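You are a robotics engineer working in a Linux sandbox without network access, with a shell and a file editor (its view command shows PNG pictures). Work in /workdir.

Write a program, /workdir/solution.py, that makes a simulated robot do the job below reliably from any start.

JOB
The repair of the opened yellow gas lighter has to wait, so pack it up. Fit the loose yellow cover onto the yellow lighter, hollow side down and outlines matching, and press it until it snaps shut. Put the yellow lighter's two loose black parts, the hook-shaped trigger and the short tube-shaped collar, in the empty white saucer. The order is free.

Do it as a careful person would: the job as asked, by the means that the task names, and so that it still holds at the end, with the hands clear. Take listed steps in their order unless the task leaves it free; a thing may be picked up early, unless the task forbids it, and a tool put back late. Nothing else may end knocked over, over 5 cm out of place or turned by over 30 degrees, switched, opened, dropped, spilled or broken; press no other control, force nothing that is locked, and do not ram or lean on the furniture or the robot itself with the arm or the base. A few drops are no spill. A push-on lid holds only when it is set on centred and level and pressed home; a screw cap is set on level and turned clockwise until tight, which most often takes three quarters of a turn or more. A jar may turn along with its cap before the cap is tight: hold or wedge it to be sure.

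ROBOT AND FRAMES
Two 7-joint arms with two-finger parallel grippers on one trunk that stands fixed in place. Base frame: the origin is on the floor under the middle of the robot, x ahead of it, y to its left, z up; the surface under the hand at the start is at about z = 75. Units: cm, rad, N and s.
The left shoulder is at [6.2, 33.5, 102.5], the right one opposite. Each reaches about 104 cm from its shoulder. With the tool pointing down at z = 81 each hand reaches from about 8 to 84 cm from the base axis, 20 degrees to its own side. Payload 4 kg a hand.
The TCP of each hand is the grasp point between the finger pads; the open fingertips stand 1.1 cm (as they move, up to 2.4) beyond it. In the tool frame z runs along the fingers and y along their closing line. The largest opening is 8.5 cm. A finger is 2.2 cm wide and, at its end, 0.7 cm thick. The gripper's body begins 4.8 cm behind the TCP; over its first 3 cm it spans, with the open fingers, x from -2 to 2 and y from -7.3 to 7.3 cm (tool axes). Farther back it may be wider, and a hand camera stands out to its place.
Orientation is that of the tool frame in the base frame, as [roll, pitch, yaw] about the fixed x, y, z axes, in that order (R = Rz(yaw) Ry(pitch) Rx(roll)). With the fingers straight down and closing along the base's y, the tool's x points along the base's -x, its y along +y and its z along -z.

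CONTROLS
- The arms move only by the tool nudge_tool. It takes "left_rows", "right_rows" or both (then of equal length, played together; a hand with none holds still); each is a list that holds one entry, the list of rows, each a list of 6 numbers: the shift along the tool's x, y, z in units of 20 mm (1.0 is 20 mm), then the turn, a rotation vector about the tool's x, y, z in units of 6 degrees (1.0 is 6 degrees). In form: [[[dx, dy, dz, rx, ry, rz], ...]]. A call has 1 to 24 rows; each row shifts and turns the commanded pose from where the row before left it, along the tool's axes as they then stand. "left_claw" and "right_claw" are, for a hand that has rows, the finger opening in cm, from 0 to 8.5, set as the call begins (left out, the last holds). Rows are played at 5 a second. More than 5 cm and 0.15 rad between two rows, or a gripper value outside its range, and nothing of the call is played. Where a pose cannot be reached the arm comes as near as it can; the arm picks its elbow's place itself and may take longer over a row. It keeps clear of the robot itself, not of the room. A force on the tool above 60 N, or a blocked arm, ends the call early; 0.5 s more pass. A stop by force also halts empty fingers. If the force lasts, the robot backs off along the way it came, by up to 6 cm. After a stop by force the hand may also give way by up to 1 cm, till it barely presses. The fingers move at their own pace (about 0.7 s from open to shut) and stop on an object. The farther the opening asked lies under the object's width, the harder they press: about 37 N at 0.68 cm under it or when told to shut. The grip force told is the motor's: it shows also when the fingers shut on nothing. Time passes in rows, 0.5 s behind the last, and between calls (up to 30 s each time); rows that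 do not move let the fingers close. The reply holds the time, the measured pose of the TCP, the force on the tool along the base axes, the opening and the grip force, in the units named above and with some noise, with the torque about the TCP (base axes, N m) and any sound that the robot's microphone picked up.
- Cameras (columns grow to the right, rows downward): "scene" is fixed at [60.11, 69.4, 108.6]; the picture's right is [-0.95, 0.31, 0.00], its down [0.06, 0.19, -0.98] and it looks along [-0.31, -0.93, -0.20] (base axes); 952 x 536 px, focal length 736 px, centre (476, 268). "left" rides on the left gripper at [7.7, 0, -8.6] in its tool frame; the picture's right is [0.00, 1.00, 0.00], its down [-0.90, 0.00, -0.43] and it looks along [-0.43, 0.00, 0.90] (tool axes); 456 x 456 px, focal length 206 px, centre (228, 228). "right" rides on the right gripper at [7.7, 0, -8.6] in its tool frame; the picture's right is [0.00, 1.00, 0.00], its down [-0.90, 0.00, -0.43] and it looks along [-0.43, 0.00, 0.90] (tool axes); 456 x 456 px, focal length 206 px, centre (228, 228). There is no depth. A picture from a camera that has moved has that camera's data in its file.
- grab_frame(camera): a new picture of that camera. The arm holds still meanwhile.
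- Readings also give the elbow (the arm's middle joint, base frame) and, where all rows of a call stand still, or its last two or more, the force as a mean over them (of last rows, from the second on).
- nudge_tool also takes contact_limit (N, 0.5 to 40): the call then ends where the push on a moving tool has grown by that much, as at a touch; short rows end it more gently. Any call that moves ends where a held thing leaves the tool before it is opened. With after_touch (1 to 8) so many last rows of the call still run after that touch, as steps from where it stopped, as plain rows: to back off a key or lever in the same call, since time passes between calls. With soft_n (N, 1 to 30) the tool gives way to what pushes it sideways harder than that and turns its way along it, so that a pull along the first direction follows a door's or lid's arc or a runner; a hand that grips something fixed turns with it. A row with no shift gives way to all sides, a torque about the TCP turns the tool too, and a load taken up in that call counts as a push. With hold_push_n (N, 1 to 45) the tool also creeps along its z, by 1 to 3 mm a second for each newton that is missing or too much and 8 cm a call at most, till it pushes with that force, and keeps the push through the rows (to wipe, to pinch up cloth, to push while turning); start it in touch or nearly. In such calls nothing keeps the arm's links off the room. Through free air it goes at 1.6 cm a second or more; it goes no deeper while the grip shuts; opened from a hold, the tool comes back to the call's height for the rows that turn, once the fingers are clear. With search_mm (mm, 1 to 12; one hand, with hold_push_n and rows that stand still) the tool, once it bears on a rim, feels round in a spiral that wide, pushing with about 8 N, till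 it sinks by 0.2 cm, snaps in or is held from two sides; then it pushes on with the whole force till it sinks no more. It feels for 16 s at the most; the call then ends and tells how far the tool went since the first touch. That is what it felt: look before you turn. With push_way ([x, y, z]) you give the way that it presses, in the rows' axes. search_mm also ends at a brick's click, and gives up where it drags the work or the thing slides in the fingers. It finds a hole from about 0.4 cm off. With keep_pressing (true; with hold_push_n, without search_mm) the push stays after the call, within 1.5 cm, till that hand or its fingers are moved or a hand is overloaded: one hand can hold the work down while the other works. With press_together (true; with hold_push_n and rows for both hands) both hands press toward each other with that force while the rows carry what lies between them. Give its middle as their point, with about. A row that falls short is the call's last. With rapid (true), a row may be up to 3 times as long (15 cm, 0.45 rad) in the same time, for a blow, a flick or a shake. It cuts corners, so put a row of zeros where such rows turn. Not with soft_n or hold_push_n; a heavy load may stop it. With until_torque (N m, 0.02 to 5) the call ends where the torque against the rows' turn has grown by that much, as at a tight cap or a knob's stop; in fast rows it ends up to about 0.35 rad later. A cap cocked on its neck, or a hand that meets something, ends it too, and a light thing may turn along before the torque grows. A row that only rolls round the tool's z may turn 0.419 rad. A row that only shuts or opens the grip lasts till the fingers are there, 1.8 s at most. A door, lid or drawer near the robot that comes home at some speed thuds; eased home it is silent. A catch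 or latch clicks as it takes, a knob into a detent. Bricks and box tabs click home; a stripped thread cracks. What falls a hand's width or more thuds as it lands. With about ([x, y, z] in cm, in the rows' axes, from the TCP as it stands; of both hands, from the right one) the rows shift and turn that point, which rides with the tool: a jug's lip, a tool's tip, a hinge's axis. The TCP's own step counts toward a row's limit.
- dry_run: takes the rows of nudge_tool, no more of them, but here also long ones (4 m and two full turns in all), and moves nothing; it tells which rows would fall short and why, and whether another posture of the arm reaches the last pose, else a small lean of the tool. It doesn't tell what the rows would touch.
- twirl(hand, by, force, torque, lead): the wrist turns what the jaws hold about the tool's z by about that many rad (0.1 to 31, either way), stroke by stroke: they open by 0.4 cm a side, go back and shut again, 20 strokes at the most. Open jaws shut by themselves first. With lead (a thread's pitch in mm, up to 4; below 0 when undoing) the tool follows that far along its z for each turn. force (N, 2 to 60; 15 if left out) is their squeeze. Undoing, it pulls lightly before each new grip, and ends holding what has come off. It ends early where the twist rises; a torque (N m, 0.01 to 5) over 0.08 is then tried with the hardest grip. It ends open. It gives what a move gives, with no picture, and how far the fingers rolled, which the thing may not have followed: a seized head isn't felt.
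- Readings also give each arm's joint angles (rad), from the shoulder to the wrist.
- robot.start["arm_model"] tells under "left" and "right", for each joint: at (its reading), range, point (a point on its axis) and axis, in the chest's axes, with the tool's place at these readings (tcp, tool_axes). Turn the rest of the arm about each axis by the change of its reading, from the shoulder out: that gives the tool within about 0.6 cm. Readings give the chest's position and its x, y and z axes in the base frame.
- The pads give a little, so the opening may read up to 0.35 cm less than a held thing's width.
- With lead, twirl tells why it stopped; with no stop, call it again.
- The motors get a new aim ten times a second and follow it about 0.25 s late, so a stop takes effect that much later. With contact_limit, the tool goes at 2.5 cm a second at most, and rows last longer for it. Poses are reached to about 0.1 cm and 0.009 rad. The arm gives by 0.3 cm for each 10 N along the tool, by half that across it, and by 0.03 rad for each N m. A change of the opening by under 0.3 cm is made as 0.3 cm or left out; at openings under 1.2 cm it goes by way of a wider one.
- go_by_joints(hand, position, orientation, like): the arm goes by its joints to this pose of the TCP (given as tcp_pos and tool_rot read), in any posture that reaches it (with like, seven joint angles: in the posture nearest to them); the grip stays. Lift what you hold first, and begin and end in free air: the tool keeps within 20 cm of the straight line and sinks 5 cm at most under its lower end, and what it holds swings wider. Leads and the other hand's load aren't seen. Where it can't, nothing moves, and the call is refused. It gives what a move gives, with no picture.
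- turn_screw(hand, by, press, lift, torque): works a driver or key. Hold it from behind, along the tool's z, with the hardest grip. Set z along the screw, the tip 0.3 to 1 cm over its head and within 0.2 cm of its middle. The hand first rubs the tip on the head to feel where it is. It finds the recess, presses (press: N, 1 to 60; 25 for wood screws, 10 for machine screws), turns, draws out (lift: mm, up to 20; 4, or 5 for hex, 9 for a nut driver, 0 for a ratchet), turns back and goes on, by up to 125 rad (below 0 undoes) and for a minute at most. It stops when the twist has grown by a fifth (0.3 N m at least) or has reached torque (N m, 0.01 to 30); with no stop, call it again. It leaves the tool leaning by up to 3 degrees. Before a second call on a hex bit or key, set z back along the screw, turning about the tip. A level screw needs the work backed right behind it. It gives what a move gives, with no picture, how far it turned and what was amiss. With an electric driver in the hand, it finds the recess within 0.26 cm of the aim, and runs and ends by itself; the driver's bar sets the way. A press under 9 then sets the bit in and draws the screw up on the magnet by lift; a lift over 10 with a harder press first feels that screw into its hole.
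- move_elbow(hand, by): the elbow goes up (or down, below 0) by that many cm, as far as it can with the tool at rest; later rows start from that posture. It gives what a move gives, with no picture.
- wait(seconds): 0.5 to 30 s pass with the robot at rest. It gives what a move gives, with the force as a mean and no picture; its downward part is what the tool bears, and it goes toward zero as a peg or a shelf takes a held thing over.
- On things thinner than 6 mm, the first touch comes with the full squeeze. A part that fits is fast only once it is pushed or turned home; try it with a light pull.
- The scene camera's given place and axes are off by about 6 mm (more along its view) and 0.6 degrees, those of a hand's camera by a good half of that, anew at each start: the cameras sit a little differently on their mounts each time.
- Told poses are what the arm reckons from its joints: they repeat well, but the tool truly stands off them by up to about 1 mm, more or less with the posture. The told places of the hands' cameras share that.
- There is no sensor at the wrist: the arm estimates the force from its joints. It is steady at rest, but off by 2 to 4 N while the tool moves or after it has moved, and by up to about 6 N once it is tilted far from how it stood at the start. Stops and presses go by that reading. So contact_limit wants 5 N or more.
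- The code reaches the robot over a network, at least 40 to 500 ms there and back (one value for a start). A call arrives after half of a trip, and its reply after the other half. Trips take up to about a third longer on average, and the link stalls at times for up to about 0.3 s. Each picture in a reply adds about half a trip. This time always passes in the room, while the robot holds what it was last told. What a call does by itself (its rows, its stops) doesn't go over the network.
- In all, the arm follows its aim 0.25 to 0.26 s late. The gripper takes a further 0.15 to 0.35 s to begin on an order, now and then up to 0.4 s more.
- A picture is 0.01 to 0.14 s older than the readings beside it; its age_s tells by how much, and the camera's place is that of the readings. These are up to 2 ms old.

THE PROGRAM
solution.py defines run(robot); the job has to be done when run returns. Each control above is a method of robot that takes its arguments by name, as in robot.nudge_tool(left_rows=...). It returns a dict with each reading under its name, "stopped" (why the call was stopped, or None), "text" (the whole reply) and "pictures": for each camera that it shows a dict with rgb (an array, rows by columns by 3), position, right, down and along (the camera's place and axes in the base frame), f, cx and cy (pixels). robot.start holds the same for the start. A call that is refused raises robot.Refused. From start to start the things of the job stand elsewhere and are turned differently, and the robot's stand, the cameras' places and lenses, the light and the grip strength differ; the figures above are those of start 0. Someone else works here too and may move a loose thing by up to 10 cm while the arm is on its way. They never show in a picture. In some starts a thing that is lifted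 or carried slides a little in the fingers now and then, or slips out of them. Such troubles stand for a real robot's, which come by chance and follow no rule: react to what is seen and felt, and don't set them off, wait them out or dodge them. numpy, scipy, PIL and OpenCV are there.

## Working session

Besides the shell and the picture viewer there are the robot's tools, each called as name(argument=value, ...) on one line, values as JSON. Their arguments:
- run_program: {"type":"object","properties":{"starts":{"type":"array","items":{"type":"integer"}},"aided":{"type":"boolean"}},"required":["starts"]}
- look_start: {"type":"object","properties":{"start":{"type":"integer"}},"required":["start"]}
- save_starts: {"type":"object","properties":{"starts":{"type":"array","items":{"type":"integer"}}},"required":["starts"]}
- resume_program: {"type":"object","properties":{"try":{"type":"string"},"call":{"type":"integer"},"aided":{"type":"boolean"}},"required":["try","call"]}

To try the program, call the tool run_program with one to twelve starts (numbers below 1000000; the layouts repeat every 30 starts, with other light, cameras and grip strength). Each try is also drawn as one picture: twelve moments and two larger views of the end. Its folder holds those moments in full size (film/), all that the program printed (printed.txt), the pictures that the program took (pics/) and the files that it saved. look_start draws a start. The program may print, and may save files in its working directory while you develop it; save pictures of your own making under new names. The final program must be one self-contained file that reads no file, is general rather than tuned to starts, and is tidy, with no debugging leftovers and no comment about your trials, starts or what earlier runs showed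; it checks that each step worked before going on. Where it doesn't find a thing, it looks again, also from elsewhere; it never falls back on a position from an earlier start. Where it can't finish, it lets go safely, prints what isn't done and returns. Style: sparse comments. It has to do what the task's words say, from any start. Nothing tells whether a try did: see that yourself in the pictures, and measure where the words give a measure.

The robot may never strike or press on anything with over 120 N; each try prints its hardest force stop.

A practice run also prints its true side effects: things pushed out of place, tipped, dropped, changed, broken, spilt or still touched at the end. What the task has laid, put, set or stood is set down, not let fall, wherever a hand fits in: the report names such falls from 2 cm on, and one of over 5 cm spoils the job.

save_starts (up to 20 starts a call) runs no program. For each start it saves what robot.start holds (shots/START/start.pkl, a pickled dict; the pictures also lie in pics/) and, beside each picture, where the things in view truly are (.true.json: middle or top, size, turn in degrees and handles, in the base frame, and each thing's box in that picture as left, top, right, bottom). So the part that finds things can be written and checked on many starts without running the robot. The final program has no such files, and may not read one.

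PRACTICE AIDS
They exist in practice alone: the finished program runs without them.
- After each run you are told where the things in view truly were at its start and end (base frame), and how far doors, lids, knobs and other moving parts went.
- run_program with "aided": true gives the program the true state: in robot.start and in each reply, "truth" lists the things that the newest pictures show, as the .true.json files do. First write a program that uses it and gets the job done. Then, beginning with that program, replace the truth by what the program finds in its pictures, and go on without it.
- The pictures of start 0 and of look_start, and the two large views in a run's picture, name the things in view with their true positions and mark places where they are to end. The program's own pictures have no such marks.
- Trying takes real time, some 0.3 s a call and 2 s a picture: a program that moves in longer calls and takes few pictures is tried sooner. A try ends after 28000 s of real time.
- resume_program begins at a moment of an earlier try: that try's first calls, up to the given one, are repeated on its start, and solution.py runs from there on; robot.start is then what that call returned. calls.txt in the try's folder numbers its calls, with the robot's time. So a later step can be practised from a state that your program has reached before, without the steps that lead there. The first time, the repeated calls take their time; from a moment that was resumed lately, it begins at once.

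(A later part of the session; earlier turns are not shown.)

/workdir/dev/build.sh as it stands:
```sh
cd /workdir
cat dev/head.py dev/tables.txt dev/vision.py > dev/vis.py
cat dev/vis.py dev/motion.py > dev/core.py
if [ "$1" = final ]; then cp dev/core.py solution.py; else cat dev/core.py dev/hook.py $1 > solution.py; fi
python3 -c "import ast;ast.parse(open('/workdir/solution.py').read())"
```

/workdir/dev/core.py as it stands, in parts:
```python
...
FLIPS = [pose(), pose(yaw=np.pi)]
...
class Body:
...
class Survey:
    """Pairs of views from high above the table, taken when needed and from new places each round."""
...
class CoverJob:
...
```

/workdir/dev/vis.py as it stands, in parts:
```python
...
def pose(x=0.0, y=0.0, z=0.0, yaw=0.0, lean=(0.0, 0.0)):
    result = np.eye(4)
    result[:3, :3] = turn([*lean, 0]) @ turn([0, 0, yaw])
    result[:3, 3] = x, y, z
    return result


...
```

```bash
cd /workdir && cat dev/motion.py
```

```text
TOOL_AXES = np.diag([1.0, -1.0, -1.0])
WRIST_LENGTH = 31.0
REST_JOINTS = [-0.5, 0.0, 0.0, 1.9, 0.0, 1.2, 0.5]
SAFE_HEIGHT = 27.0
HOVER = TABLE + 7.5
CARRY = TABLE + 5.3
ON_LIGHTER = TABLE + SHELL_DEPTH + 0.15
COVER_GRIP = pose(x=0.4, z=2.25)
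FLIPS = [pose(), pose(yaw=np.pi)]
COVER_WIDTH, COVER_OPENING = 4.2, 5.6
# The two bars beside the cover's finger hole: where they lie and how wide they are.
COVER_BARS = [(pose(2.3, -1.33, yaw=0.08), 1.15), (pose(2.3, 2.07), 0.35)]
LIGHTER_WITH_BARREL = np.float32([(19.5 if x > 7 else x, y) for x, y in SHELL[:, :2]])
# Per grip: where it lies on the part, the part's width there, and how much less it is liked.
PART_GRIPS = {
    'trigger': [(pose(), 2.9, 0.0), (pose(-0.55, 1.0, yaw=np.pi / 2), 1.4, 1.2)],
    'collar': [(pose(), 1.6, 0.0), (pose(yaw=np.pi / 2), 3.2, 1.5)],
}


def tip_reach(opening):
    """How far the fingertips stand beyond the TCP."""
    return np.interp(opening, [1.2, 3, 4, 5, 6, 7, 8.5], [2.42, 2.35, 2.25, 2.1, 1.9, 1.62, 1.07])


def fingertips(hand, *openings):
    """Points along the edges of both fingertips at these openings."""
    return placed(hand, np.array([(x, side * (opening / 2 + y), -tip_reach(opening)) for opening in openings
                                  for x in (-1.1, 0, 1.1) for y in (0, 0.7) for side in (1, -1)]))


class Arm:
    def __init__(self, body, side):
        self.body, self.side = body, side
        self.sign = 1 if side == 'left' else -1
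        self.shoulder = np.array([6.2, 33.5 * self.sign, 102.5])
        self.rest = pose(32, 48 * self.sign, 103)
        self.aim = self.measured()
        self.mount = np.linalg.inv(self.aim) @ View(body.readings['pictures'][side], self.opening).frame
        self.camera_rise = 0.0

    def read(self, name):
        return self.body.readings[f'{self.side}_{name}']

    @property
    def opening(self):
        return self.read('opening')

    @property
    def winding(self):
        """Near the shoulder the first and third joints can turn against each other, which costs reach."""
        return abs(self.read('joint angles')[2])

    def measured(self):
        frame = pose(*self.read('tcp_pos'))
        frame[:3, :3] = Rotation.from_euler('xyz', self.read('tool_rot')).as_matrix() @ TOOL_AXES
        return frame

    def bearing(self, frame):
        dx, dy = frame[:2, 3] - self.shoulder[:2]
        return np.arctan2(dy, dx)

    def twist(self, frame):
        return wrap(angles(frame)[0] - self.bearing(frame))

    def strain(self, frame):
        """A cost that is small well inside the arm's reach and large near its limits."""
        stretch = np.linalg.norm(frame[:3, 3] + WRIST_LENGTH * frame[:3, 2] - self.shoulder)
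        twist = abs(self.twist(frame))
        return (0.3 * max(stretch - 66, 30 - stretch, 0) ** 2 + 20 * max(twist - 2.0, 0) ** 2 + 0.15 * twist)

    def eased(self, frame):
        """The hand pose leaned about its TCP as far as the reach asks for."""
        leans = itertools.product((0, 0.15, -0.15, 0.3, -0.3), (0, 0.15, 0.3, -0.15, -0.3, -0.45))
        return min((frame @ pose(lean=lean) for lean in leans), key=lambda f: self.strain(f) + 3 * tilt(f))

    def rows(self, goal, step):
        (yaw, lean), (goal_yaw, goal_lean) = angles(self.aim), angles(goal)
        shift = goal[:3, 3] - self.aim[:3, 3]
        swing = wrap(goal_yaw - yaw)
        if abs(swing) > 0.05 or np.linalg.norm(shift) > 15:
            # Turn the way round that keeps the last joint off its stop.
            joint = -self.sign * self.read('joint angles')[6]
            twist = joint + wrap(self.twist(self.aim) - joint)
            swing = self.twist(goal) - twist + self.bearing(goal) - self.bearing(self.aim)
        rotation = np.hypot(swing, np.linalg.norm(goal_lean - lean))
        count = int(max(1, np.ceil(np.linalg.norm(shift) / step), np.ceil(rotation / 0.13)))
        path = [pose(*(self.aim[:3, 3] + t * shift), yaw + t * swing, lean + t * (goal_lean - lean))
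                for t in np.linspace(0, 1, count + 1)]
        rows = []
        for before, after in zip(path, path[1:]):
            change = np.linalg.inv(before) @ after
            spin = Rotation.from_matrix(change[:3, :3]).as_rotvec()
            rows.append(np.r_[TOOL_AXES @ change[:3, 3] / 2, TOOL_AXES @ spin / np.radians(6)].tolist())
        return rows

    def play(self, rows, claw=None, **options):
        if claw is not None:
            options[f'{self.side}_claw'] = float(claw)
        for i in range(0, len(rows), 24):
            self.body.nudge(**{f'{self.side}_rows': [rows[i:i + 24]]}, **options)
            if self.body.readings['stopped']:
                self.aim = self.measured()
                return False
        return True

    def go(self, goal, claw=None, step=4.0, **options):
        """Moves in a straight line and tells whether the hand got there."""
        if not self.play(self.rows(goal, step), claw, **options):
            return False
        arrived = np.linalg.norm(self.measured()[:3, 3] - goal[:3, 3]) < 0.5
        self.aim = goal if arrived else self.measured()
        return arrived

    def travel(self, goal, claw=None):
        """Takes the empty hand somewhere, with the other arm out of the way."""
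        for other in self.body.arms:
            if other is not self and distance(other.aim, other.rest) > 1:
                other.park()
        if self.winding > 1.25:
            self.park()
        if self.aim[2, 3] < HOVER - 0.5:
            self.go(at_height(self.aim, HOVER))
        self.go(goal, claw)

    def park(self):
        self.go(at_height(self.aim, max(self.aim[2, 3], 92)))
        self.go(self.rest)
        if self.winding > 0.85:
            with contextlib.suppress(self.body.robot.Refused):
                self.body.readings = self.body.robot.go_by_joints(
                    hand=self.side, position=self.rest[:3, 3].tolist(), orientation=[np.pi, 0, 0], like=REST_JOINTS)
            self.aim = self.measured()

    def feel(self, goal, force=5.0, step=0.12):
        """Creeps toward a pose and tells whether something was met on the way."""
        return not self.go(goal, step=step, contact_limit=force) and bool(self.body.readings['stopped'])

    def set_claw(self, opening):
        self.play([[0.0] * 6] * 5, opening)

    def holds(self):
        return self.opening > 0.6 and self.read('finger_force') > 5

    def release(self):
        self.set_claw(min(self.opening + 1.2, 8.5))
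        self.go(at_height(self.aim, HOVER))

    def put_down(self):
        self.feel(at_height(self.aim, TABLE + 1), step=0.2)
        self.release()

    def let_go(self):
        if self.holds():
            self.put_down()
        else:
            self.release()

    def look(self):
        """A new view, which also tells more finely than the readings where the hand stands."""
        picture = self.body.robot.grab_frame(camera=self.side)['pictures'][self.side]
        view = View(picture, self.opening)
        self.aim = view.frame @ np.linalg.inv(self.mount)
        view.position += self.camera_rise * self.aim[:3, 2]
        return view

    def look_down_on(self, frame, height):
        """Looks with the empty hand from a height, with the place in the open part of the picture."""
        above = pose(*frame[:2, 3], TABLE + height, self.bearing(frame))
        self.travel(self.eased(above @ pose(x=-4)), claw=8.5)
        return self.look()


class Body:
    def __init__(self, robot):
        self.robot, self.readings = robot, robot.start
        self.snapped = False
        self.arms = [Arm(self, 'left'), Arm(self, 'right')]

    def nudge(self, **arguments):
        self.readings = self.robot.nudge_tool(**arguments)
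        self.snapped |= 'snap' in str(self.readings.get('heard'))

    def nearest_arm(self, frame):
        return min(self.arms, key=lambda arm: abs(np.linalg.norm(frame[:2, 3] - arm.shoulder[:2]) - 40))


class Survey:
    """Pairs of views from high above the table, taken when needed and from new places each round."""

    STATIONS = [(0, pose(38, 18, 103)), (1, pose(38, -20, 103)), (1, pose(54, -4, 103, lean=(0, -0.3)))]
    CHANGES = [pose(), pose(-3, 9, 2, 0.6), pose(-3, -9, 2, -0.6)]

    def __init__(self, body):
        self.body = body
        self.changes = itertools.cycle(self.CHANGES)
        self.pairs = []

    def forget(self):
        self.pairs = []

    def take(self):
        change = next(self.changes)
        for index, station in self.STATIONS:
            arm = self.body.arms[index]
            pair = []
            for offset in (-4, 4):
                arm.travel(pose(*change[:3, 3]) @ station @ pose(y=offset, yaw=angles(change)[0]), claw=8.5)
                pair.append(arm.look())
            self.pairs.append(pair)

    def sightings(self, detect):
        """Poses on which both views of a pair agree, as they do only for things on the table."""
        for _ in self.CHANGES:
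            if not self.pairs:
                self.take()
            agreed = []
            for first, second in self.pairs:
                centre = first.position[:2] + 15 * first.axes[:2, 2]
                others = detect(second, centre, 32)
                agreed += [(score + other_score, frame) for score, frame in detect(first, centre, 32)
                           for other_score, other in others if distance(frame, other) < 0.8]
            told = []
            for _, frame in sorted(agreed, key=lambda item: -item[0]):
                if all(distance(frame, earlier) > 3 for earlier in told):
                    told.append(frame)
                    yield frame
            self.forget()


class CoverJob:
    def __init__(self, body, survey):
        self.body, self.survey = body, survey
        self.cover = self.lighter = self.home = None
        self.arm = self.flip = None
        self.pressed = False
        self.misses = 0

    @property
    def grip(self):
        return COVER_GRIP @ self.flip

    def run(self):
        """Tells whether the cover has snapped onto the lighter."""
        for _ in range(25):
            if self.lighter is None:
                self.lighter = self.find('lighter')
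            if self.cover is None:
                self.cover = self.find('cover')
            if self.cover is None or self.lighter is None:
                return False
            # Cover and lighter can be compared finely only when seen with the same turn of the hand.
            if self.arm is None or mismatch(self.cover, self.lighter) > 4:
                self.choose_grip()
            if self.sight_cover():
                self.next_step()
            if self.body.snapped:
                return self.check()
            self.survey.forget()
        return False

    def next_step(self):
        blocked = self.clearance(self.cover @ self.grip, COVER_WIDTH, COVER_OPENING) < -0.3
        pinch = self.free_pinch() if blocked or self.misses % 3 == 2 else None
        if self.cover[2, 3] == ON_LIGHTER and mismatch(self.cover, self.lighter) < 0.6 and not self.pressed:
            self.press_with_fingertips()
        elif pinch is not None:
            self.pull_clear(*pinch)
        elif self.pick():
            self.fit()

    def find(self, name):
        for guess in self.survey.sightings(lambda view, *area: see_shells(view, name, *area)):
            seen = self.look_closer(self.body.nearest_arm(guess), name, guess)
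            if seen is not None:
                return seen
        return None

    def look_closer(self, arm, name, guess):
        lean = 0.1 if name == 'cover' else 0.005
        return best(see_shells(arm.look_down_on(guess, 16), name, guess[:2, 3], 16, spread=(0.8, lean, lean)))

    def choose_grip(self):
        def effort(option):
            arm, flip = option
            change = arm is not self.arm or flip is not self.flip
            return change + sum(arm.strain(frame @ COVER_GRIP @ flip) for frame in (self.cover, self.lighter))

        self.arm, self.flip = min(itertools.product(self.body.arms, FLIPS), key=effort)

    def over_lighter(self, points):
        local = placed(np.linalg.inv(self.lighter), points)[:, :2].tolist()
        return np.array([cv2.pointPolygonTest(LIGHTER_WITH_BARREL, point, True) > -0.3 for point in local])

    def clearance(self, hand, *openings):
        """How far the fingertips would stay above the table and the lighter."""
        tips = fingertips(hand, *openings)
        return (tips[:, 2] - np.where(self.over_lighter(tips), ON_LIGHTER, TABLE)).min()

    def sight_cover(self):
        """Follows the cover until it is seen from right above its grip."""
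        for _ in range(4):
            self.arm.travel(levelled(self.cover @ self.grip, HOVER), claw=8.5)
            seen = see_cover(self.arm.look(), self.cover[:2, 3], self.lighter)
            if seen is not None and mismatch(seen, self.cover) < 1.5:
                self.take_sighting(seen)
                return True
            self.cover = self.look_closer(self.arm, 'cover', self.cover) if seen is None else seen
            if self.cover is None:
                break
        return False

    def take_sighting(self, cover):
        """A level cover away from the lighter lies on the table, which tells the camera's true height."""
        apart = not self.over_lighter(placed(cover, SHELL[:, :3])).any()
        rise = self.arm.camera_rise + TABLE - cover[2, 3]
        if apart and tilt(cover) < 0.05 and abs(rise) < 1.2:
            self.arm.camera_rise = rise
        if tilt(cover) < 0.06 and abs(rise - self.arm.camera_rise) < 0.35:
            cover = levelled(cover, TABLE)
        elif tilt(cover) < 0.11 and mismatch(cover, self.lighter) < 0.8:
            cover = levelled(cover, ON_LIGHTER)
        self.cover = cover
        if self.home is None:
            self.home = levelled(cover, TABLE)

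    def pick(self):
        arm, goal = self.arm, self.cover @ self.grip
        depth = 1.2 if self.cover[2, 3] == TABLE else 0.1
        # The tips come down as the fingers close, so the hand backs off by as much from a touch.
        travel = tip_reach(COVER_WIDTH) - tip_reach(COVER_OPENING)
        if arm.go(raised(goal, 1.6), claw=COVER_OPENING) and arm.feel(raised(goal, -depth)):
            arm.go(at_height(goal, arm.aim[2, 3] + travel))
        if arm.aim[2, 3] < goal[2, 3] + 0.35:
            arm.set_claw(COVER_WIDTH - 0.9)
            if arm.holds() and abs(arm.opening - COVER_WIDTH) < 0.5:
                self.pressed, self.misses = False, 0
                return True
        self.misses += 1
        arm.go(arm.aim, claw=COVER_OPENING)
        arm.release()
        return False

    def free_pinch(self):
        """Hand pose, grip and width for a bar of the cover that can be taken without the lighter."""
        options = []
        for bar, width in COVER_BARS:
            pinch = pose(z=tip_reach(width)) @ self.flip
            hand = levelled(self.cover @ bar, (self.cover @ bar)[2, 3]) @ pinch
            if self.clearance(hand, width, width + 1.1) > (-0.01 if self.cover[2, 3] == TABLE else 0.1):
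                options.append((hand, bar @ pinch, width))
        return max(options, key=lambda option: abs((np.linalg.inv(self.lighter) @ option[0])[1, 3]), default=None)

    def pull_clear(self, hand, grip, width):
        """Where the fingers can't get round the cover, takes it back to its place by one of its bars."""
        arm = self.arm
        arm.go(raised(hand, 2.0), claw=width + 1.1)
        if arm.feel(raised(hand, -0.15)):
            arm.go(at_height(hand, arm.aim[2, 3] + 0.08))
        arm.set_claw(0)
        if arm.go(at_height(arm.aim, CARRY), step=1) and arm.go(at_height(self.home @ grip, CARRY), step=3):
            arm.put_down()
        else:
            arm.release()
        self.cover = levelled(arm.aim @ np.linalg.inv(grip), TABLE)
        self.misses += 1

    def fit(self):
        arm = self.arm
        for _ in range(4):
            arm.go(at_height(arm.aim, CARRY), claw=0, step=1)
            held = self.sight_both() if arm.holds() else None
            if held is None:
                break
            if self.lower_cover(held):
                arm.feel(raised(arm.aim, -1.5), force=22, step=0.1)
                arm.release()
                self.cover = self.lighter
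                return
        if arm.holds() and arm.go(at_height(arm.aim, CARRY), step=1):
            arm.go(at_height(self.home @ self.grip, CARRY), step=3)
        self.cover = levelled(arm.aim @ np.linalg.inv(self.grip), TABLE)
        arm.let_go()

    def held_cover(self, view):
        """Where the cover sits in the hand, or None if it isn't seen to sit well."""
        expected, spread = self.arm.aim @ np.linalg.inv(self.grip), (0.3, 0.006, 0.03)
        guesses = [expected] + [seen for _, seen in see_shells(view, 'cover', expected[:2, 3], 2, expected[2, 3])]
        starts = [expected @ levelled(np.linalg.inv(expected) @ guess, 0) for guess in guesses]
        cover, share = max((fit_shell(view, 'cover', start, spread) for start in starts), key=lambda fit: fit[1])
        held = np.linalg.inv(self.arm.aim) @ cover
        return held if share > 0.38 and tilt(held) < 0.1 and mismatch(cover, expected) < 1.2 else None

    def sight_both(self):
        """Holds the cover beside the lighter and measures both in one picture."""
        arm = self.arm
        for _ in range(5):
            above = levelled(self.lighter @ self.grip, CARRY)
            for side in sorted((above @ pose(-4, y) for y in (-6.5, 6.5)), key=lambda f: distance(f, arm.aim)):
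                arm.go(side, step=3)
                if not arm.holds():
                    return None
                view = arm.look()
                held = self.held_cover(view)
                if held is None or not arm.holds():
                    return None
                seen = best(see_shells(view, 'lighter', self.lighter[:2, 3], 12, spread=(0.07, 0.005, 0.005)))
                if seen is not None:
                    break
            else:
                self.lighter = None
                return None
            moved, self.lighter = mismatch(seen, self.lighter), seen
            if moved < 1.0:
                return held
        return None

    def lower_cover(self, held):
        """Lowers the cover until it touches and tells whether it lies in its seat."""
        arm, seat = self.arm, self.lighter @ np.linalg.inv(held)
        if not (arm.go(raised(seat, 1.1), step=1.5) and arm.holds()):
            return False
        view = arm.look()
        cover, share = fit_shell(view, 'cover', arm.aim @ held, (0.1, 0.006, 0.02))
        if share < 0.28 or mismatch(cover, arm.aim @ held) > 0.15:
            return False
        arm.go(raised(seat, 0.7))
        touched = arm.feel(raised(seat, -0.5), step=0.08)
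        return touched and arm.holds() and -0.2 < arm.aim[2, 3] - seat[2, 3] < 0.5

    def press_with_fingertips(self):
        self.pressed = True
        spot = levelled(self.cover @ pose(-0.8, -0.4) @ self.flip, HOVER)
        self.arm.go(spot, claw=0)
        self.arm.go(at_height(spot, TABLE + 5.2))
        for force in (30, 40):
            if not self.body.snapped:
                self.arm.feel(at_height(spot, TABLE + 2), force, step=0.15)
        self.arm.go(spot)

    def check(self):
        """After the snap the cover has to lie on the lighter, with none of the works showing."""
        place = self.lighter[:2, 3], 12, self.lighter[2, 3]
        for height in (10, 16):
            view = self.arm.look_down_on(self.lighter, height)
            if see_shells(view, 'cover', *place) and not see_shells(view, 'lighter', *place):
                return True
        return False


class PartsJob:
    def __init__(self, body, survey):
        self.body, self.survey = body, survey
        self.saucer = None
        self.last_places = {name: [] for name in PART_SHAPES}
        self.misses = {name: [0] * len(grips) for name, grips in PART_GRIPS.items()}

    def run(self):
        """Returns the names of the parts that aren't in the saucer."""
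        tries = dict.fromkeys(PART_SHAPES, 8)
        arm = None
        while True:
            stowed = self.inspect_saucer(arm)
            missing = [name for name in PART_SHAPES if name not in (stowed or ())]
            name = next((name for name in missing if tries[name] > 0), None)
            if stowed is None or name is None:
                return missing
            tries[name] -= 1
            sighted = self.find(name)
            if sighted is None:
                tries[name] = 0
                continue
            arm = sighted[0]
            if self.pick(name, *sighted):
                self.lay_in_saucer(arm)
            self.last_places[name] = [levelled(arm.aim, TABLE)]
            self.survey.forget()

    def inspect_saucer(self, arm):
        known = [] if self.saucer is None else [self.saucer]
        for guess in itertools.chain(known, self.survey.sightings(see_saucers)):
            for _ in range(2):
                view = (arm or self.body.nearest_arm(guess)).look_down_on(guess, 16)
                saucer = best(see_saucers(view, guess[:2, 3], 12, 0.65))
                if saucer is None:
                    break
                if distance(saucer, guess) < 3:
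                    self.saucer = saucer
                    return parts_in_saucer(view, saucer)
                guess = saucer
        return None

    def over_saucer(self, arm, z):
        above = pose(*self.saucer[:2, 3], z, arm.bearing(self.saucer))
        return arm.eased(above)

    def choose_grip(self, name, part, plan=None):
        """The arm, hand pose and opening for the grip that is easiest to reach and has most room."""
        options = []
        for index, (spot, width, dislike) in enumerate(PART_GRIPS[name]):
            grip = levelled(part @ spot, TABLE + 0.5)
            opening = width + 1.7
            cost = dislike + 0.8 * self.misses[name][index]
            if plan is not None:
                room = (width / 2 + 0.5, opening / 2 + 0.9)
                fingers = plan.box(grip, (-1.3, 1.3), room) | plan.box(grip, (-1.3, 1.3), (-room[1], -room[0]))
                cost += 8 * np.maximum.reduce([plan.yellow, plan.dark, 0.5 * plan.white])[fingers].mean()
            for arm, flip, roll, pitch in itertools.product(
                    self.body.arms, FLIPS, (0, 0.12, -0.12), (0, 0.15, 0.3, -0.15, -0.3, -0.45, -0.6)):
                hand = grip @ flip @ pose(lean=(roll, pitch)) @ pose(x=-0.9 * pitch, z=1.9)
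                reach = np.linalg.norm(self.saucer[:2, 3] - arm.shoulder[:2])
                effort = (arm.strain(hand) + 2 * abs(pitch) + 6 * abs(roll) + 0.15 * max(reach - 62, 0)
                          + 0.01 * min(distance(hand, arm.aim), 30) + 0.05 * abs(arm.twist(hand) - arm.twist(arm.aim)))
                options.append((cost + effort, arm, hand, opening, index))
        return min(options, key=lambda option: option[0])[1:]

    def outside_saucer(self, frames):
        return (frame for frame in frames if distance(frame, self.saucer) > SAUCER_RADIUS - 1)

    def sightings(self, name):
        """Places from the survey that hold up from high above, where a tall thing hides its own dark foot."""
        for part in self.outside_saucer(self.survey.sightings(lambda view, *area: see_parts(view, name, *area))):
            arm = self.choose_grip(name, part)[0]
            for _ in range(3):
                found = see_parts(arm.look_down_on(part, SAFE_HEIGHT), name, part[:2, 3], 10)
                seen = min(self.outside_saucer(f for _, f in found), key=lambda f: distance(f, part), default=None)
                if seen is None:
                    break
                if distance(seen, part) < 2:
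                    yield seen
                    break
                part = seen

    def look_at(self, name, part, arm, hand):
        """Looks for a part from right above its grip and, failing that, from higher up."""
        arm.travel(at_height(hand, HOVER), claw=8.5)
        frames, plan = confirm_parts(arm.look(), name, part[:2, 3])
        if not list(self.outside_saucer(frames)):
            frames, plan = confirm_parts(arm.look_down_on(part, 15), name, part[:2, 3])
        return next(self.outside_saucer(frames), None), plan

    def find(self, name):
        """Follows sightings of a part until a close look shows it where it was expected."""
        for part in itertools.chain(self.outside_saucer(self.last_places[name]), self.sightings(name)):
            grip = self.choose_grip(name, part)
            for _ in range(4):
                arm, hand = grip[:2]
                seen, plan = self.look_at(name, part, arm, hand)
                if seen is None:
                    break
                grip = self.choose_grip(name, seen, plan)
                if grip[0] is arm and distance(seen, part) < 1.5:
                    return grip
                part = seen
        return None

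    def pick(self, name, arm, hand, opening, index):
        landing = raised(hand, TABLE - fingertips(hand, opening)[:, 2].min())
        arm.go(at_height(landing, HOVER), claw=opening)
        touched = arm.go(raised(landing, 2.0)) and arm.feel(raised(landing, -0.8), step=0.14)
        if touched and arm.aim[2, 3] < landing[2, 3] + 0.45:
            arm.go(at_height(landing, arm.aim[2, 3] + 0.1 + tip_reach(opening - 1.7) - tip_reach(opening)))
            arm.set_claw(0)
            if arm.holds() and arm.go(raised(arm.aim, 3.4), step=1) and arm.holds():
                return True
        self.misses[name][index] += 1
        arm.release()
        return False

    def lay_in_saucer(self, arm):
        z = arm.aim[2, 3]
        shifts = iter([(-8, 0), (0, 9), (0, -9), (8, 0)])
        shift = (0, 0)
        for _ in range(8):
            hand = self.over_saucer(arm, z)
            camera = (hand @ arm.mount)[:2, 3] - hand[:2, 3]
            arm.go(pose(*(shift - 0.8 * camera)) @ hand, step=3)
            if not arm.holds():
                break
            view = arm.look()
            saucer = best(see_saucers(view, self.saucer[:2, 3], 12, 0.45))
            if saucer is None:
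                shift = next(shifts, None)
                if shift is None:
                    break
                continue
            moved, self.saucer, shift = distance(saucer, self.saucer), saucer, (0, 0)
            if moved < 2:
                arm.go(self.free_spot(arm, view, z), step=2)
                break
        arm.let_go()

    def free_spot(self, arm, view, z):
        """A hand pose near the saucer's middle that keeps part and fingers off what lies there."""
        plan = Plan(view, TABLE + 1.0, 0.15, self.saucer[:2, 3], 9)
        taken = plan.dark * plan.seen * plan.within(self.saucer, 5.5)
        centred = self.over_saucer(arm, z)
        centred = pose(*(1.9 * centred[:2, 2])) @ centred
        half = arm.opening / 2 + 1.3
        options = []
        for x, y in itertools.product(np.arange(-2, 2.1, 0.5), np.arange(-3, 3.1, 0.5)):
            level = pose(*self.saucer[:2, 3], 0, angles(centred)[0]) @ pose(x, y)
            overlap = taken[plan.box(level, (-2.3, 2.3), (-half, half))].sum() * plan.cell ** 2
            cost = 2 * overlap + abs(np.hypot(x, y) - 1.5) + 0.5 * abs(x)
            options.append((cost, pose(*(level[:2, 3] - self.saucer[:2, 3])) @ centred))
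        return min(options, key=lambda option: option[0])[1]


def run(robot):
    body = Body(robot)
    survey = Survey(body)
    closed, missing = False, list(PART_SHAPES)
    try:
        closed = CoverJob(body, survey).run()
        missing = PartsJob(body, survey).run()
    except robot.Refused as refusal:
        print(f'The robot refused a move: {refusal}')
    for arm in body.arms:
        if arm.holds():
            arm.put_down()
        arm.park()
    if not closed:
        print("Not done: the cover isn't snapped onto the lighter.")
    for name in missing:
        print(f"Not done: the {name} isn't in the saucer.")
```

```bash
cd /workdir && cat dev/hook.py && cat > dev/x5.py <<'EOF'

class _Proxy:
    def __init__(self, robot):
        self.r = robot
        self.start = dict(robot.start, pictures={s: robot.grab_frame(camera=s)['pictures'][s] for s in ('left', 'right')})
    def __getattr__(self, n): return getattr(self.r, n)

def run(robot):
    body = Body(_Proxy(robot))
    job = CoverJob(body, Survey(body))
    job.lighter = pose(37.4, 10.3, 75.9, 0.0)
    job.cover = pose(36.8, 11.2, 75.0, 0.0)
    job.home = pose(42.4, 23.7, 75.0, -np.pi / 2)
    job.arm, job.flip = body.arms[0], FLIPS[0]
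    job.arm.camera_rise = 0.7
    try:
        print(job.run())
    finally:
        _pk.dump(_LOG, open('log.pkl', 'wb'))
EOF
sh dev/build.sh dev/x5.py; sed -n 36,110p runs/036_start431/calls.txt | cut -c1-220
```

```text
# ---- practice instrumentation ----
import pickle as _pk
np.set_printoptions(precision=2, suppress=True, linewidth=200)
_LOG = []; _TR = open('trace.txt', 'w')
def _f(v):
    if isinstance(v, np.ndarray) and v.shape == (4, 4):
        y, l = np.arctan2(v[1, 0], v[0, 0]), angles(v)[1]
        return '<%.2f %.2f %.2f y%.1f l%.1f,%.1f>' % (*v[:3, 3], np.degrees(y), *np.degrees(l))
    if isinstance(v, (list, tuple)): return '(' + ' '.join(_f(x) for x in v) + ')'
    if isinstance(v, Arm): return v.side
    if isinstance(v, (float, np.floating)): return '%.2f' % v
    if isinstance(v, (View, Plan)): return '#%s' % getattr(v, 'n', '')
    if isinstance(v, (CoverJob, PartsJob, Survey)) or callable(v): return ''
    return str(v)
def _t(*a): print(*a, file=_TR, flush=True)
def _wrap(owner, name, post=None):
    fn = owner[name] if isinstance(owner, dict) else getattr(owner, name)
    def w(*a, **k):
        r = fn(*a, **k)
        _t(name, _f(a), {x: _f(y) for x, y in k.items()} or '', '->', _f(r), post(*a) if post else '')
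        return r
    if isinstance(owner, dict): owner[name] = w
    else: setattr(owner, name, w)
def _st(arm, *a):
    r = arm.body.readings
    tr = ' '.join('%s%s/%s/%s' % (t['name'].split()[-1][:3], t['centre'], t['yaw'], t['tilt']) for t in r.get('truth', []) if t['name'] in ('lighter cover', 'gas lighter')) if arm.aim[2, 3] < 80 else ''
    return 't%.0f z%.2f o%.2f g%.0f F%s %s %s %s' % (r['time'], arm.read('tcp_pos')[2], arm.opening, arm.read('finger_force'), arm.read('contact_force'), (r['stopped'] or '').split('): ')[-1][:32], r.get('heard') or '', tr) + ' J' + str(np.array(arm.read('joint angles'))) + ' E' + str(np.array(arm.read('elbow')).round())
_look = Arm.look
def _l(self):
    v = _look(self); v.n = len(_LOG)
    _LOG.append(dict(tag=self.side, opening=self.opening, hand=self.aim, pic=dict(rgb=v.rgb.astype(np.uint8), position=v.position, right=v.axes[:, 0], down=v.axes[:, 1], along=v.axes[:, 2], f=v.focal, cx=228., cy=228.)))
    _t('look', v.n, _f(self.aim)); return v
Arm.look = _l
for _n in ('go', 'set_claw'): _wrap(Arm, _n, _st)
for _n in ('see_shells', 'see_cover', 'see_saucers', 'see_parts', 'confirm_parts', 'parts_in_saucer'): _wrap(globals(), _n)
for _n in ('pick', 'held_cover', 'sight_both', 'lower_cover', 'check', 'press_with_fingertips', 'pull_clear', 'clearance', 'take_sighting'): _wrap(CoverJob, _n, lambda j, *a: '| %s %s rise%.2f' % (j.arm.side, 'flip' if j.flip[0, 0] < 0 else '', j.arm.camera_rise))
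for _n in ('pick', 'find', 'choose_grip'): _wrap(PartsJob, _n)
_nudge = Body.nudge
def _nd(self, **a):
    _nudge(self, **a)
    if 'short' in self.readings['text'] or 'reach' in self.readings['text']: _t('TEXT', self.readings['text'][:400].replace('\n', ' '))
Body.nudge = _nd
_trav = Arm.travel
def _tv(self, *a, **k):
    if self.winding > 1.25: _t('WOUND', self.side, _f(self.aim), self.read('joint angles'))
    _trav(self, *a, **k)
Arm.travel = _tv
_park = Arm.park
def _pk2(self):
    n = self.body.readings['time']; _park(self); _t('parked', self.side, self.read('joint angles'), _f(self.aim))
Arm.park = _pk2
_run = run
def run(robot):
    try: _run(robot)
    finally: _pk.dump(_LOG, open('log.pkl', 'wb')); print('pictures', len(_LOG))
36 69.6 s grab_frame
37 72.1 s nudge_tool
38 72.4 s grab_frame
39 74.7 s nudge_tool
40 79.0 s nudge_tool
41 80.0 s nudge_tool
42 82.4 s nudge_tool
43 83.9 s nudge_tool
44 87.0 s nudge_tool
45 87.3 s grab_frame
46 90.3 s nudge_tool
47 91.3 s nudge_tool
48 93.5 s nudge_tool
49 94.5 s nudge_tool
50 96.5 s nudge_tool
51 96.7 s grab_frame
52 99.7 s nudge_tool
53 103.7 s nudge_tool
54 104.6 s nudge_tool
55 107.0 s nudge_tool
56 108.3 s nudge_tool
57 110.6 s nudge_tool
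58 111.8 s nudge_tool
59 113.4 s nudge_tool
60 113.7 s grab_frame
61 116.8 s nudge_tool
62 120.6 s nudge_tool
63 121.6 s nudge_tool
64 124.0 s nudge_tool
65 124.9 s nudge_tool
66 128.2 s nudge_tool
67 132.3 s nudge_tool
68 134.4 s nudge_tool
69 135.6 s nudge_tool
70 137.1 s nudge_tool
71 137.3 s grab_frame
72 141.5 s nudge_tool
73 141.8 s grab_frame
74 144.6 s nudge_tool
75 148.2 s nudge_tool
76 149.1 s nudge_tool
77 151.3 s nudge_tool
78 152.2 s nudge_tool
79 155.6 s nudge_tool
80 159.5 s nudge_tool
81 161.6 s nudge_tool
82 162.8 s nudge_tool
83 164.3 s nudge_tool
84 164.6 s grab_frame
85 168.9 s nudge_tool
86 169.2 s grab_frame
87 172.3 s nudge_tool
88 176.0 s nudge_tool
89 177.1 s nudge_tool
90 179.5 s nudge_tool
91 180.4 s nudge_tool
92 183.7 s nudge_tool
93 187.9 s nudge_tool
94 190.3 s nudge_tool
95 191.5 s nudge_tool
96 193.2 s nudge_tool
97 193.4 s grab_frame
98 197.7 s nudge_tool
99 197.9 s grab_frame
100 200.8 s nudge_tool
101 204.4 s nudge_tool
102 205.3 s nudge_tool
103 207.7 s nudge_tool
104 208.6 s nudge_tool
105 210.8 s nudge_tool
106 211.7 s nudge_tool
107 213.5 s nudge_tool
108 213.7 s grab_frame
109 216.2 s nudge_tool
110 220.0 s nudge_tool
```

```bash
cd /workdir && cat dev/head.py && cat dev/vision.py
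```

```text
"""Packs up the opened yellow lighter: cover on, trigger and collar into the white saucer.

Lengths are in cm. Poses are 4 x 4 matrices in the base frame with z up. A hand's pose lies at its
TCP, with x toward its camera and y along the closing line of the fingers.
"""
import contextlib
import itertools

import cv2
import numpy as np
from scipy.ndimage import gaussian_filter1d, map_coordinates
from scipy.spatial.transform import Rotation

TABLE = 75.0
TABLE_EDGE = 20.5
SHELL_DEPTH = 0.9
SAUCER_RADIUS = 7.45
SAUCER_HEIGHT = 2.0

# The outline that cover and lighter share in their parting plane, x toward the barrel. Each row:
# x, y, height of the upright wall, radius of the rounding above it, height at which the wall begins.
# The loose parts as they lie, with x along the finger pads of their best grip.
TRIGGER = np.array([
    (0.05, 1.44), (-0.32, 1.2), (-1.04, 1.19), (-1.12, 0.2), (-1.08, -0.26), (-2.27, -0.24),
    (-2.27, -0.6), (-1.09, -0.62), (-0.71, -1.07), (-0.69, -1.45), (2.3, -1.43), (2.3, -1.09),
    (0.61, -1.04), (0.19, -0.53), (0, 0.13), (0, 0.84),
])
COLLAR = np.array([(-1.4, -0.8), (1.4, -0.8), (1.4, 0.8), (-1.4, 0.8)])
PART_SHAPES = {'trigger': TRIGGER, 'collar': COLLAR}
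PART_HEIGHTS = {'trigger': 0.8, 'collar': 1.7}


def turn(vector):
    return Rotation.from_rotvec(vector).as_matrix()


def wrap(angle):
    return (angle + np.pi) % (2 * np.pi) - np.pi


def pose(x=0.0, y=0.0, z=0.0, yaw=0.0, lean=(0.0, 0.0)):
    result = np.eye(4)
    result[:3, :3] = turn([*lean, 0]) @ turn([0, 0, yaw])
    result[:3, 3] = x, y, z
    return result


def angles(frame):
    """The yaw and the lean that pose() would take."""
    axis = np.cross([0, 0, 1], frame[:3, 2])
    lean = axis / np.sinc(np.arctan2(np.linalg.norm(axis), frame[2, 2]) / np.pi)
    level = turn(-lean) @ frame[:3, :3]
    return np.arctan2(level[1, 0], level[0, 0]), lean[:2]


def tilt(frame):
    return np.linalg.norm(angles(frame)[1])


def placed(frame, points):
    return points @ frame[:3, :3].T + frame[:3, 3]


def at_height(frame, z):
    return pose(z=z - frame[2, 3]) @ frame


def raised(frame, by):
    return pose(z=by) @ frame


def levelled(frame, z):
    return pose(*frame[:2, 3], z, np.arctan2(frame[1, 0], frame[0, 0]))


def distance(a, b):
    return np.linalg.norm(a[:2, 3] - b[:2, 3])


def mismatch(a, b):
    """How far the ends of a shell lie apart between two poses, seen from above."""
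    ends = np.array([(-7.8, 0, 0), (7.8, 0, 0)])
    return np.linalg.norm((placed(a, ends) - placed(b, ends))[:, :2], axis=1).max()


def ramp(value, low, high):
    return np.clip((value - low) / (high - low), 0, 1)


def disc(radius):
    return cv2.getStructuringElement(cv2.MORPH_ELLIPSE, (2 * round(radius) + 1,) * 2)


class View:
    """A picture of a hand camera."""

    def __init__(self, picture, opening):
        self.rgb = picture['rgb'].astype(np.float32)
        self.position = np.array(picture['position'], float)
        u, _, vt = np.linalg.svd(np.c_[picture['right'], picture['down'], picture['along']])
        self.axes = u @ vt
        self.frame = np.block([[self.axes, self.position[:, None]], [0, 0, 0, 1]])
        self.focal = picture['f']
        self.centre = np.array([picture['cx'], picture['cy']]) - 0.5
        self.clear = self.beside_gripper(opening)
        red, green, blue = np.moveaxis(self.rgb, 2, 0)
        self.warmth = red - blue
        table = green[green > 1.15 * red + 10]
        self.table_level = np.median(table) if table.size > 2000 else 0.6 * np.median(green)

    def beside_gripper(self, opening):
        tip = np.interp(opening, [0, 4.2, 5.6, 8.5], [0, 34, 47, 76])
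        top = np.interp(opening, [0, 4.2, 8.5], [12, 13, 24])
        side = np.array([(0, 135), (tip - 2, 135), (tip - 9, 55), (tip - 9, top), (tip + 30, top),
                         (tip + 55, 62), (tip + 115, 72), (260, 135), (260, 260), (0, 260)])
        mask = np.ones(self.rgb.shape[:2], np.uint8)
        for sign in (1, -1):
            corners = side * (sign, 1) * self.focal / 206 + self.centre
            cv2.fillPoly(mask, [corners.round().astype(np.int32)], 0)
        return mask

    def project(self, points):
        local = (points - self.position) @ self.axes
        return self.centre + self.focal * local[..., :2] / np.maximum(local[..., 2:], 0.1)

    def sample(self, image, pixels, order=1):
        return map_coordinates(image, [pixels[..., 1], pixels[..., 0]], order=order)


class Plan:
    """A view laid flat on a level plane, with how yellow, dark and white each cell is.

    In an overexposed view yellow may be washed out to white. Dark is measured against the ground around,
    which counts as at most so much brighter than the table.
    """

    def __init__(self, view, z, cell, centre, reach, brighter=1.1):
        steps = np.arange(-reach, reach, cell)
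        self.x, self.y = np.meshgrid(centre[0] + steps, centre[1] + steps)
        self.z, self.cell = z, cell
        pixels = view.project(np.dstack([self.x, self.y, np.full_like(self.x, z)])).astype(np.float32)
        rgb = cv2.remap(view.rgb, pixels, None, cv2.INTER_LINEAR, borderMode=cv2.BORDER_REPLICATE)
        self.seen = (cv2.remap(view.clear, pixels, None, cv2.INTER_NEAREST) > 0) & (self.x > TABLE_EDGE)
        red, green, blue = np.moveaxis(rgb, 2, 0)
        self.value = value = rgb.max(2)
        washed_out = ramp(red, 240, 250) * ramp(view.table_level, 155, 175)
        self.yellow = np.maximum(ramp(red - blue, 20, 45) * ramp(green - blue, 5, 20), washed_out)
        ground = cv2.morphologyEx(cv2.blur(value, (3, 3)), cv2.MORPH_CLOSE, disc(1.8 / cell))
        ground = np.clip(ground, 1, brighter * view.table_level)
        self.dark = ramp(value / ground, 0.85, 0.6) * ramp(red - blue, 45, 25)
        self.white = ramp(red / (green + 1), 0.8, 0.9) * ramp(blue / view.table_level, 0.6, 0.8)

    def stencil(self, rings, margin):
        half = int((np.linalg.norm(rings[0], axis=1).max() + margin) / self.cell) + 2
        size = 2 * half + 1
        inside = np.zeros((4 * size, 4 * size), np.uint8)
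        cv2.fillPoly(inside, [(4 * (ring / self.cell + half) + 1.5).round().astype(np.int32) for ring in rings], 1)
        gap = cv2.distanceTransform(1 - inside, cv2.DIST_L2, 3) * self.cell / 4
        around = (gap > 0.25 * margin) & (gap < margin)
        weights = (inside / inside.sum() - around / around.sum()).astype(np.float32)
        return 16 * cv2.resize(weights, (size, size), interpolation=cv2.INTER_AREA)

    def matches(self, cue, rings, margin, least, turns=60, faces=(1,)):
        """Where the cue fills a shape and not its surroundings: (score, pose), the best first."""
        field = np.where(self.seen, cue - 0.5, 0).astype(np.float32)
        scores = np.full(field.shape, -1.0, np.float32)
        choice = np.zeros(field.shape, int)
        options = [pose(yaw=2 * np.pi * i / turns) @ np.diag([1, face, 1, 1])
                   for face in faces for i in range(turns)]
        for i, option in enumerate(options):
            stencil = self.stencil([ring[:, :2] @ option[:2, :2].T for ring in rings], margin)
            score = cv2.filter2D(field, -1, stencil, borderType=cv2.BORDER_CONSTANT)
            choice[score > scores] = i
            scores = np.maximum(scores, score)
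        found = []
        while len(found) < 6 and scores.max() > least:
            spot = np.unravel_index(scores.argmax(), scores.shape)
            frame = pose(self.x[spot], self.y[spot], self.z) @ options[choice[spot]]
            found.append((scores[spot], frame))
            scores[self.within(frame, max(2.0, 0.7 * np.ptp(rings[0][:, 1])))] = -1
        return found

    def parts(self, name, least):
        faces = (1, -1) if name == 'trigger' else (1,)
        return self.matches(self.dark, [PART_SHAPES[name]], 0.7, least, faces=faces)

    def within(self, frame, radius):
        return np.hypot(self.x - frame[0, 3], self.y - frame[1, 3]) < radius

    def box(self, frame, x_range, y_range):
        offset = np.dstack([self.x - frame[0, 3], self.y - frame[1, 3]])
        x, y = np.moveaxis(offset @ frame[:2, :2], 2, 0)
        return (x > x_range[0]) & (x < x_range[1]) & (y > y_range[0]) & (y < y_range[1])


def edge_samples(ring):
    """Points every quarter centimetre along a ring, each followed by its outward normal."""
    samples = []
    for a, b in zip(ring, np.roll(ring, -1, axis=0)):
        dx, dy = (b - a)[:2]
        length = np.hypot(dx, dy)
        count = max(1, round(length / 0.25))
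        samples += [[*(a + (b - a) * (i + 0.5) / count), dy / length, -dx / length] for i in range(count)]
    return np.array(samples)


def shell_edges():
    outer, hole = edge_samples(SHELL), edge_samples(FINGER_HOLE)
    barrel = outer[:, 0] > 6.7
    flame_lever = (abs(outer[:, 0] + 1.9) < 0.5) & (outer[:, 1] < 0)
    guard = (hole[:, 0] > 1.1) & (hole[:, 1] > 0.3)
    return {'cover': np.vstack([outer, hole]),
            'lighter': np.vstack([outer[~barrel & ~flame_lever], hole[guard]])}


EDGES = shell_edges()


def silhouette(view, name, frame):
    """The shell's edge in the picture, and the outward normals there."""
    edges = EDGES[name]
    xy, (wall, radius, foot), normal = edges[:, :2], edges[:, 2:5].T, edges[:, 5:]
    up = 1 if name == 'cover' else -1
    eye = (view.position - frame[:3, 3]) @ frame[:3, :3]
    slope = np.maximum(up * ((xy - eye[:2]) * normal).sum(1) / eye[2], 0)
    secant = np.hypot(1, slope)
    z = np.where(slope > 0, wall + radius * slope / secant, foot)
    points = np.c_[xy - normal * (radius * (1 - 1 / secant))[:, None], up * z]
    pixels = view.project(placed(frame, points))
    along = view.project(placed(frame, points + 0.05 * np.c_[-normal[:, 1], normal[:, 0], 0 * z])) - pixels
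    along /= np.linalg.norm(along, axis=1, keepdims=True) + 1e-9
    return pixels, np.c_[-along[:, 1], along[:, 0]]


def edge_offsets(view, pixels, normals, reach):
    """How far out the yellow ends along each normal, and where that can be told."""
    steps = np.arange(-reach - 2, reach + 2.01, 0.5)
    profile = view.sample(view.warmth, pixels[:, None] + normals[:, None] * steps[:, None])
    fall = -2 * gaussian_filter1d(profile, 1.0, axis=1, order=1)
    rows = np.arange(len(pixels))
    peak = (fall * np.exp(-0.5 * (steps / (0.8 * reach)) ** 2))[:, 4:-4].argmax(1) + 4
    for _ in range(2):
        peak += np.array([fall[rows, peak + k] for k in (-1, 0, 1)]).argmax(0) - 1
    a, b, c = (fall[rows, peak + k] for k in (-1, 0, 1))
    offsets = steps[peak] + 0.5 * np.clip(0.5 * (a - c) / (a - 2 * b + c - 1e-6), -1, 1)
    outside = pixels + normals * (offsets[:, None] + 3)
    usable = ((b > 8) & (view.sample(view.clear, outside, 0) > 0) & (view.sample(view.clear, pixels, 0) > 0)
              & (view.sample(view.warmth, outside) < 35) & (view.sample(view.rgb.min(2), outside) < 235))
    return offsets, usable


def fit_shell(view, name, start, spread, bloom=0.4):
    """The pose at which the shell's edge meets the picture, and the share of the edge that does.

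    The spread tells how unsure the height, roll and pitch of the starting pose are, the bloom by how
    many pixels the yellow may run over its edge.
    """
    def moved(v):
        return start @ pose(*v[:4], v[4:6])

    values = np.zeros(7)  # shift, yaw, lean, bloom in pixels
    prior = np.array([3, 3, spread[0], 0.5, *spread[1:], bloom]) ** -2.0
    for reach in (10, 10, 8, 6, 5, 4, 3, 2.5, 2.5, 2.5):
        pixels, normals = silhouette(view, name, moved(values))
        errors, usable = edge_offsets(view, pixels + normals * values[6], normals, reach)
        slopes = [((silhouette(view, name, moved(values + step))[0] - pixels) * normals).sum(1) / 1e-4
                  for step in 1e-4 * np.eye(7)[:6]]
        jacobian = np.array(slopes + [np.ones(len(pixels))])
        weights = usable / (1 + (errors / (0.4 * reach - 0.6)) ** 2) ** 2 / max(0.3, reach / 6) ** 2
        values += np.linalg.solve((jacobian * weights) @ jacobian.T + np.diag(prior),
                                  (jacobian * weights) @ errors - prior * values)
    strayed = np.linalg.norm(values[:3]) > 2.5 or abs(values[6]) > 1.5
    return moved(values), 0 if strayed else np.mean(usable & (abs(errors) < 0.7))


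def patch(view, frame, x_range, y_range, z):
    """Over a level patch of a shell: where it is in view, and where it is bright or, in shadow, deep yellow."""
    x, y = np.meshgrid(np.linspace(*x_range, 8), np.linspace(*y_range, 6))
    pixels = view.project(placed(frame, np.dstack([x, y, np.full_like(x, z)])))
    red, warmth = view.sample(view.rgb[..., 0], pixels), view.sample(view.warmth, pixels)
    return view.sample(view.clear, pixels, 0) > 0, (red > view.table_level) | (warmth > 0.65 * red)


def is_open(view, frame):
    """The open lighter shows its black igniter."""
    seen, yellow = patch(view, frame, (-1.8, -0.4), (0.4, 1.0), 0.3)
    return seen.mean() > 0.5 and yellow.mean() < 0.5


def could_be_cover(view, frame):
    """Unlike a chance fit on the open lighter, the cover has a plain back and lies about level lengthwise."""
    seen, yellow = patch(view, frame, (-3, -0.6), (-0.6, 1.0), 0.8)
    return abs(frame[2, 0]) < 0.16 and (seen & ~yellow).mean() < 0.12


def see_shells(view, name, centre, reach, z=None, spread=(0.8, 0.005, 0.005)):
    """The cover or the open lighter near a place: (score, pose), the best first."""
    if z is None:
        z = TABLE + (SHELL_DEPTH if name == 'lighter' else 0)
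    plan = Plan(view, z + (0.4 if name == 'cover' else -0.1), 0.25, centre, reach + 9)
    found = []
    for score, frame in plan.matches(plan.yellow, [SHELL, FINGER_HOLE], 1.2, 0.35):
        if np.linalg.norm(frame[:2, 3] - centre[:2]) < 1.4 * reach:
            fitted, share = fit_shell(view, name, at_height(frame, z), spread)
            needed = 0.4 if name == 'lighter' or could_be_cover(view, fitted) else 0.75
            if share > needed and is_open(view, fitted) == (name == 'lighter'):
                found.append((score + share, fitted))
    return sorted(found, key=lambda item: -item[0])


def best(found):
    return found[0][1] if found else None


def see_cover(view, centre, lighter):
    """The cover in any lean, also where it lies askew on the lighter so that their yellow runs together."""
    cover = best(see_shells(view, 'cover', centre, 12, spread=(0.8, 0.1, 0.1)))
    if is_open(view, lighter) or (cover is not None and distance(cover, lighter) > 5):
        return cover
    starts = [lighter @ pose(x, y, 0.15, lean=(-0.3 * y, 0)) for x in (-0.6, 0.6) for y in (-0.8, 0.8)]
    starts += [] if cover is None else [cover]
    fits = [fit_shell(view, 'cover', start, (0.05, 0.15, 0.04), bloom=0.05) for start in starts]
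    cover, share = max(fits, key=lambda fit: fit[1] - tilt(fit[0]) / 10 - abs(fit[0][2, 3] - lighter[2, 3]) / 10)
    return cover if share > 0.3 and not is_open(view, cover) else None


def see_saucers(view, centre, reach, least=0.7):
    plan = Plan(view, TABLE + SAUCER_HEIGHT, 0.15, centre, reach + 9)
    rim = SAUCER_RADIUS * np.array([(np.cos(a), np.sin(a)) for a in np.arange(0, 2 * np.pi, 0.1)])
    return plan.matches(plan.white, [rim], 1.2, least, turns=1)


def see_parts(view, name, centre, reach):
    return Plan(view, TABLE + PART_HEIGHTS[name] / 2, 0.15, centre, reach + 3, brighter=1.3).parts(name, 0.45)


def confirm_parts(view, name, centre):
    """The poses near a place where a dark thing of the part's shape and size lies, and their plan."""
    plan = Plan(view, TABLE + PART_HEIGHTS[name] / 2, 0.1, centre, 15)
    rivals = [match for other in PART_SHAPES if other != name for match in plan.parts(other, 0.6)]
    _, blobs = cv2.connectedComponents(((plan.dark > 0.7) & plan.seen).astype(np.uint8))
    frames = []
    for score, frame in plan.parts(name, 0.62):
        beaten = any(rival > score and distance(place, frame) < 2 for rival, place in rivals)
        area = np.isin(blobs, blobs[plan.within(frame, 1.0) & (blobs > 0)]).sum() * plan.cell ** 2
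        if not beaten and 2.5 < area < 8.5:
            frames.append(frame)
    return frames, plan


def parts_in_saucer(view, saucer):
    plan = Plan(view, TABLE + 1.0, 0.1, saucer[:2, 3], 10)
    inside = plan.within(saucer, SAUCER_RADIUS - 0.8) & plan.seen
    # An overexposed saucer is brighter than the picture can tell.
    white = np.clip(1.8 * view.table_level, np.median(plan.value[inside]), 370)
    plan.dark = inside * ramp(plan.value / white, 0.65, 0.5)
    area = plan.dark.sum() * plan.cell ** 2
    if area < 2.0:
        return set()
    if area > 6.7:
        return set(PART_SHAPES)
    return {max(PART_SHAPES, key=lambda name: plan.parts(name, -1)[0][0])}
```

resume_program(try="036_start431", call=50, aided=true)

```text
start 431: the program ran to its end; ended at 143 s after 29 calls; force stops 0; side effects: none; picture: runs/037_start431/film.png
truly, at the start (base frame, cm): gas lighter middle [43.1, 10.5, 75.7], turned 0.0 degrees; lighter trigger middle [36.3, -3.8, 75.4], turned -167.0 degrees; parts saucer middle [42.0, -27.3, 76.0], turned 22.0 degrees; lighter collar middle [74.0, -1.6, 75.9], turned -174.0 degrees; lighter cover middle [42.5, 23.7, 75.5], turned -90.0 degrees; ignition wire middle [40.5, 10.8, 76.1]; gas hose middle [39.8, 10.5, 75.6]; yellow lighter igniter button middle [37.7, 11.1, 75.9], slid to -0.0 (shut 0.0, open 0.4); yellow lighter gas lever middle [36.6, 10.1, 76.1], slid to -0.0 (shut 0.0, open 0.4); yellow lighter flame lever middle [35.7, 8.8, 75.9], turned to 0.0 degrees (shut -14.0, open 14.0); tape roll middle [67.2, 34.5, 76.3], turned -70.0 degrees; tweezers middle [60.5, 47.6, 75.4], turned -8.0 degrees; small screwdriver middle [67.5, -0.7, 75.8], turned 51.0 degrees; tweezer arm middle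 [60.0, 48.1, 75.4], turned to -0.0 degrees (shut 0.0, open 4.0); nozzle insulator middle [63.7, 4.5, 75.4], turned -62.0 degrees; lace mat middle [70.0, 10.0, 75.0], its own corners [[57.6, 27.3, 75.0], [57.6, -7.4, 75.0], [82.4, -7.4, 75.0], [82.4, 27.3, 75.0]], 100% lying open
truly, at the end (base frame, cm): gas lighter middle [43.2, 8.8, 75.7], turned -8.0 degrees; lighter trigger middle [36.3, -3.8, 75.4], turned -167.0 degrees; parts saucer middle [42.0, -27.3, 76.0], turned 22.0 degrees; lighter collar middle [74.0, -1.6, 75.9], turned -174.0 degrees; lighter cover middle [37.6, 9.6, 76.4], turned -8.0 degrees; gas hose middle [39.8, 9.3, 75.6]; ignition wire middle [40.6, 9.5, 76.0]; nozzle insulator middle [63.7, 4.5, 75.4], turned -62.0 degrees; small screwdriver middle [67.5, -0.7, 75.8], turned 51.0 degrees; lace mat middle [70.0, 10.0, 75.0], its own corners [[57.6, 27.3, 75.0], [57.6, -7.4, 75.0], [82.4, -7.4, 75.0], [82.4, 27.3, 75.0]], 100% lying open; tape roll middle [67.2, 34.5, 76.3], turned -70.0 degrees; tweezers middle [60.5, 47.6, 75.4], turned -8.0 degrees
truly, parts that move: yellow lighter igniter button slides from 0 (shut) to 4 (open) mm: -0 at the start, -0 to -0 on the way, -0 at the end; yellow lighter gas lever slides from 0 (shut) to 4 (open) mm: -0 at the start, -0 to -0 on the way, -0 at the end; yellow lighter flame lever turns from -14 (shut) to 14 (open) degrees: 0 at the start, 0 to 0 on the way, 0 at the end; tweezer arm turns from 0 (shut) to 4 (open) degrees: -0 at the start, -0 to -0 on the way, -0 at the end
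True
```

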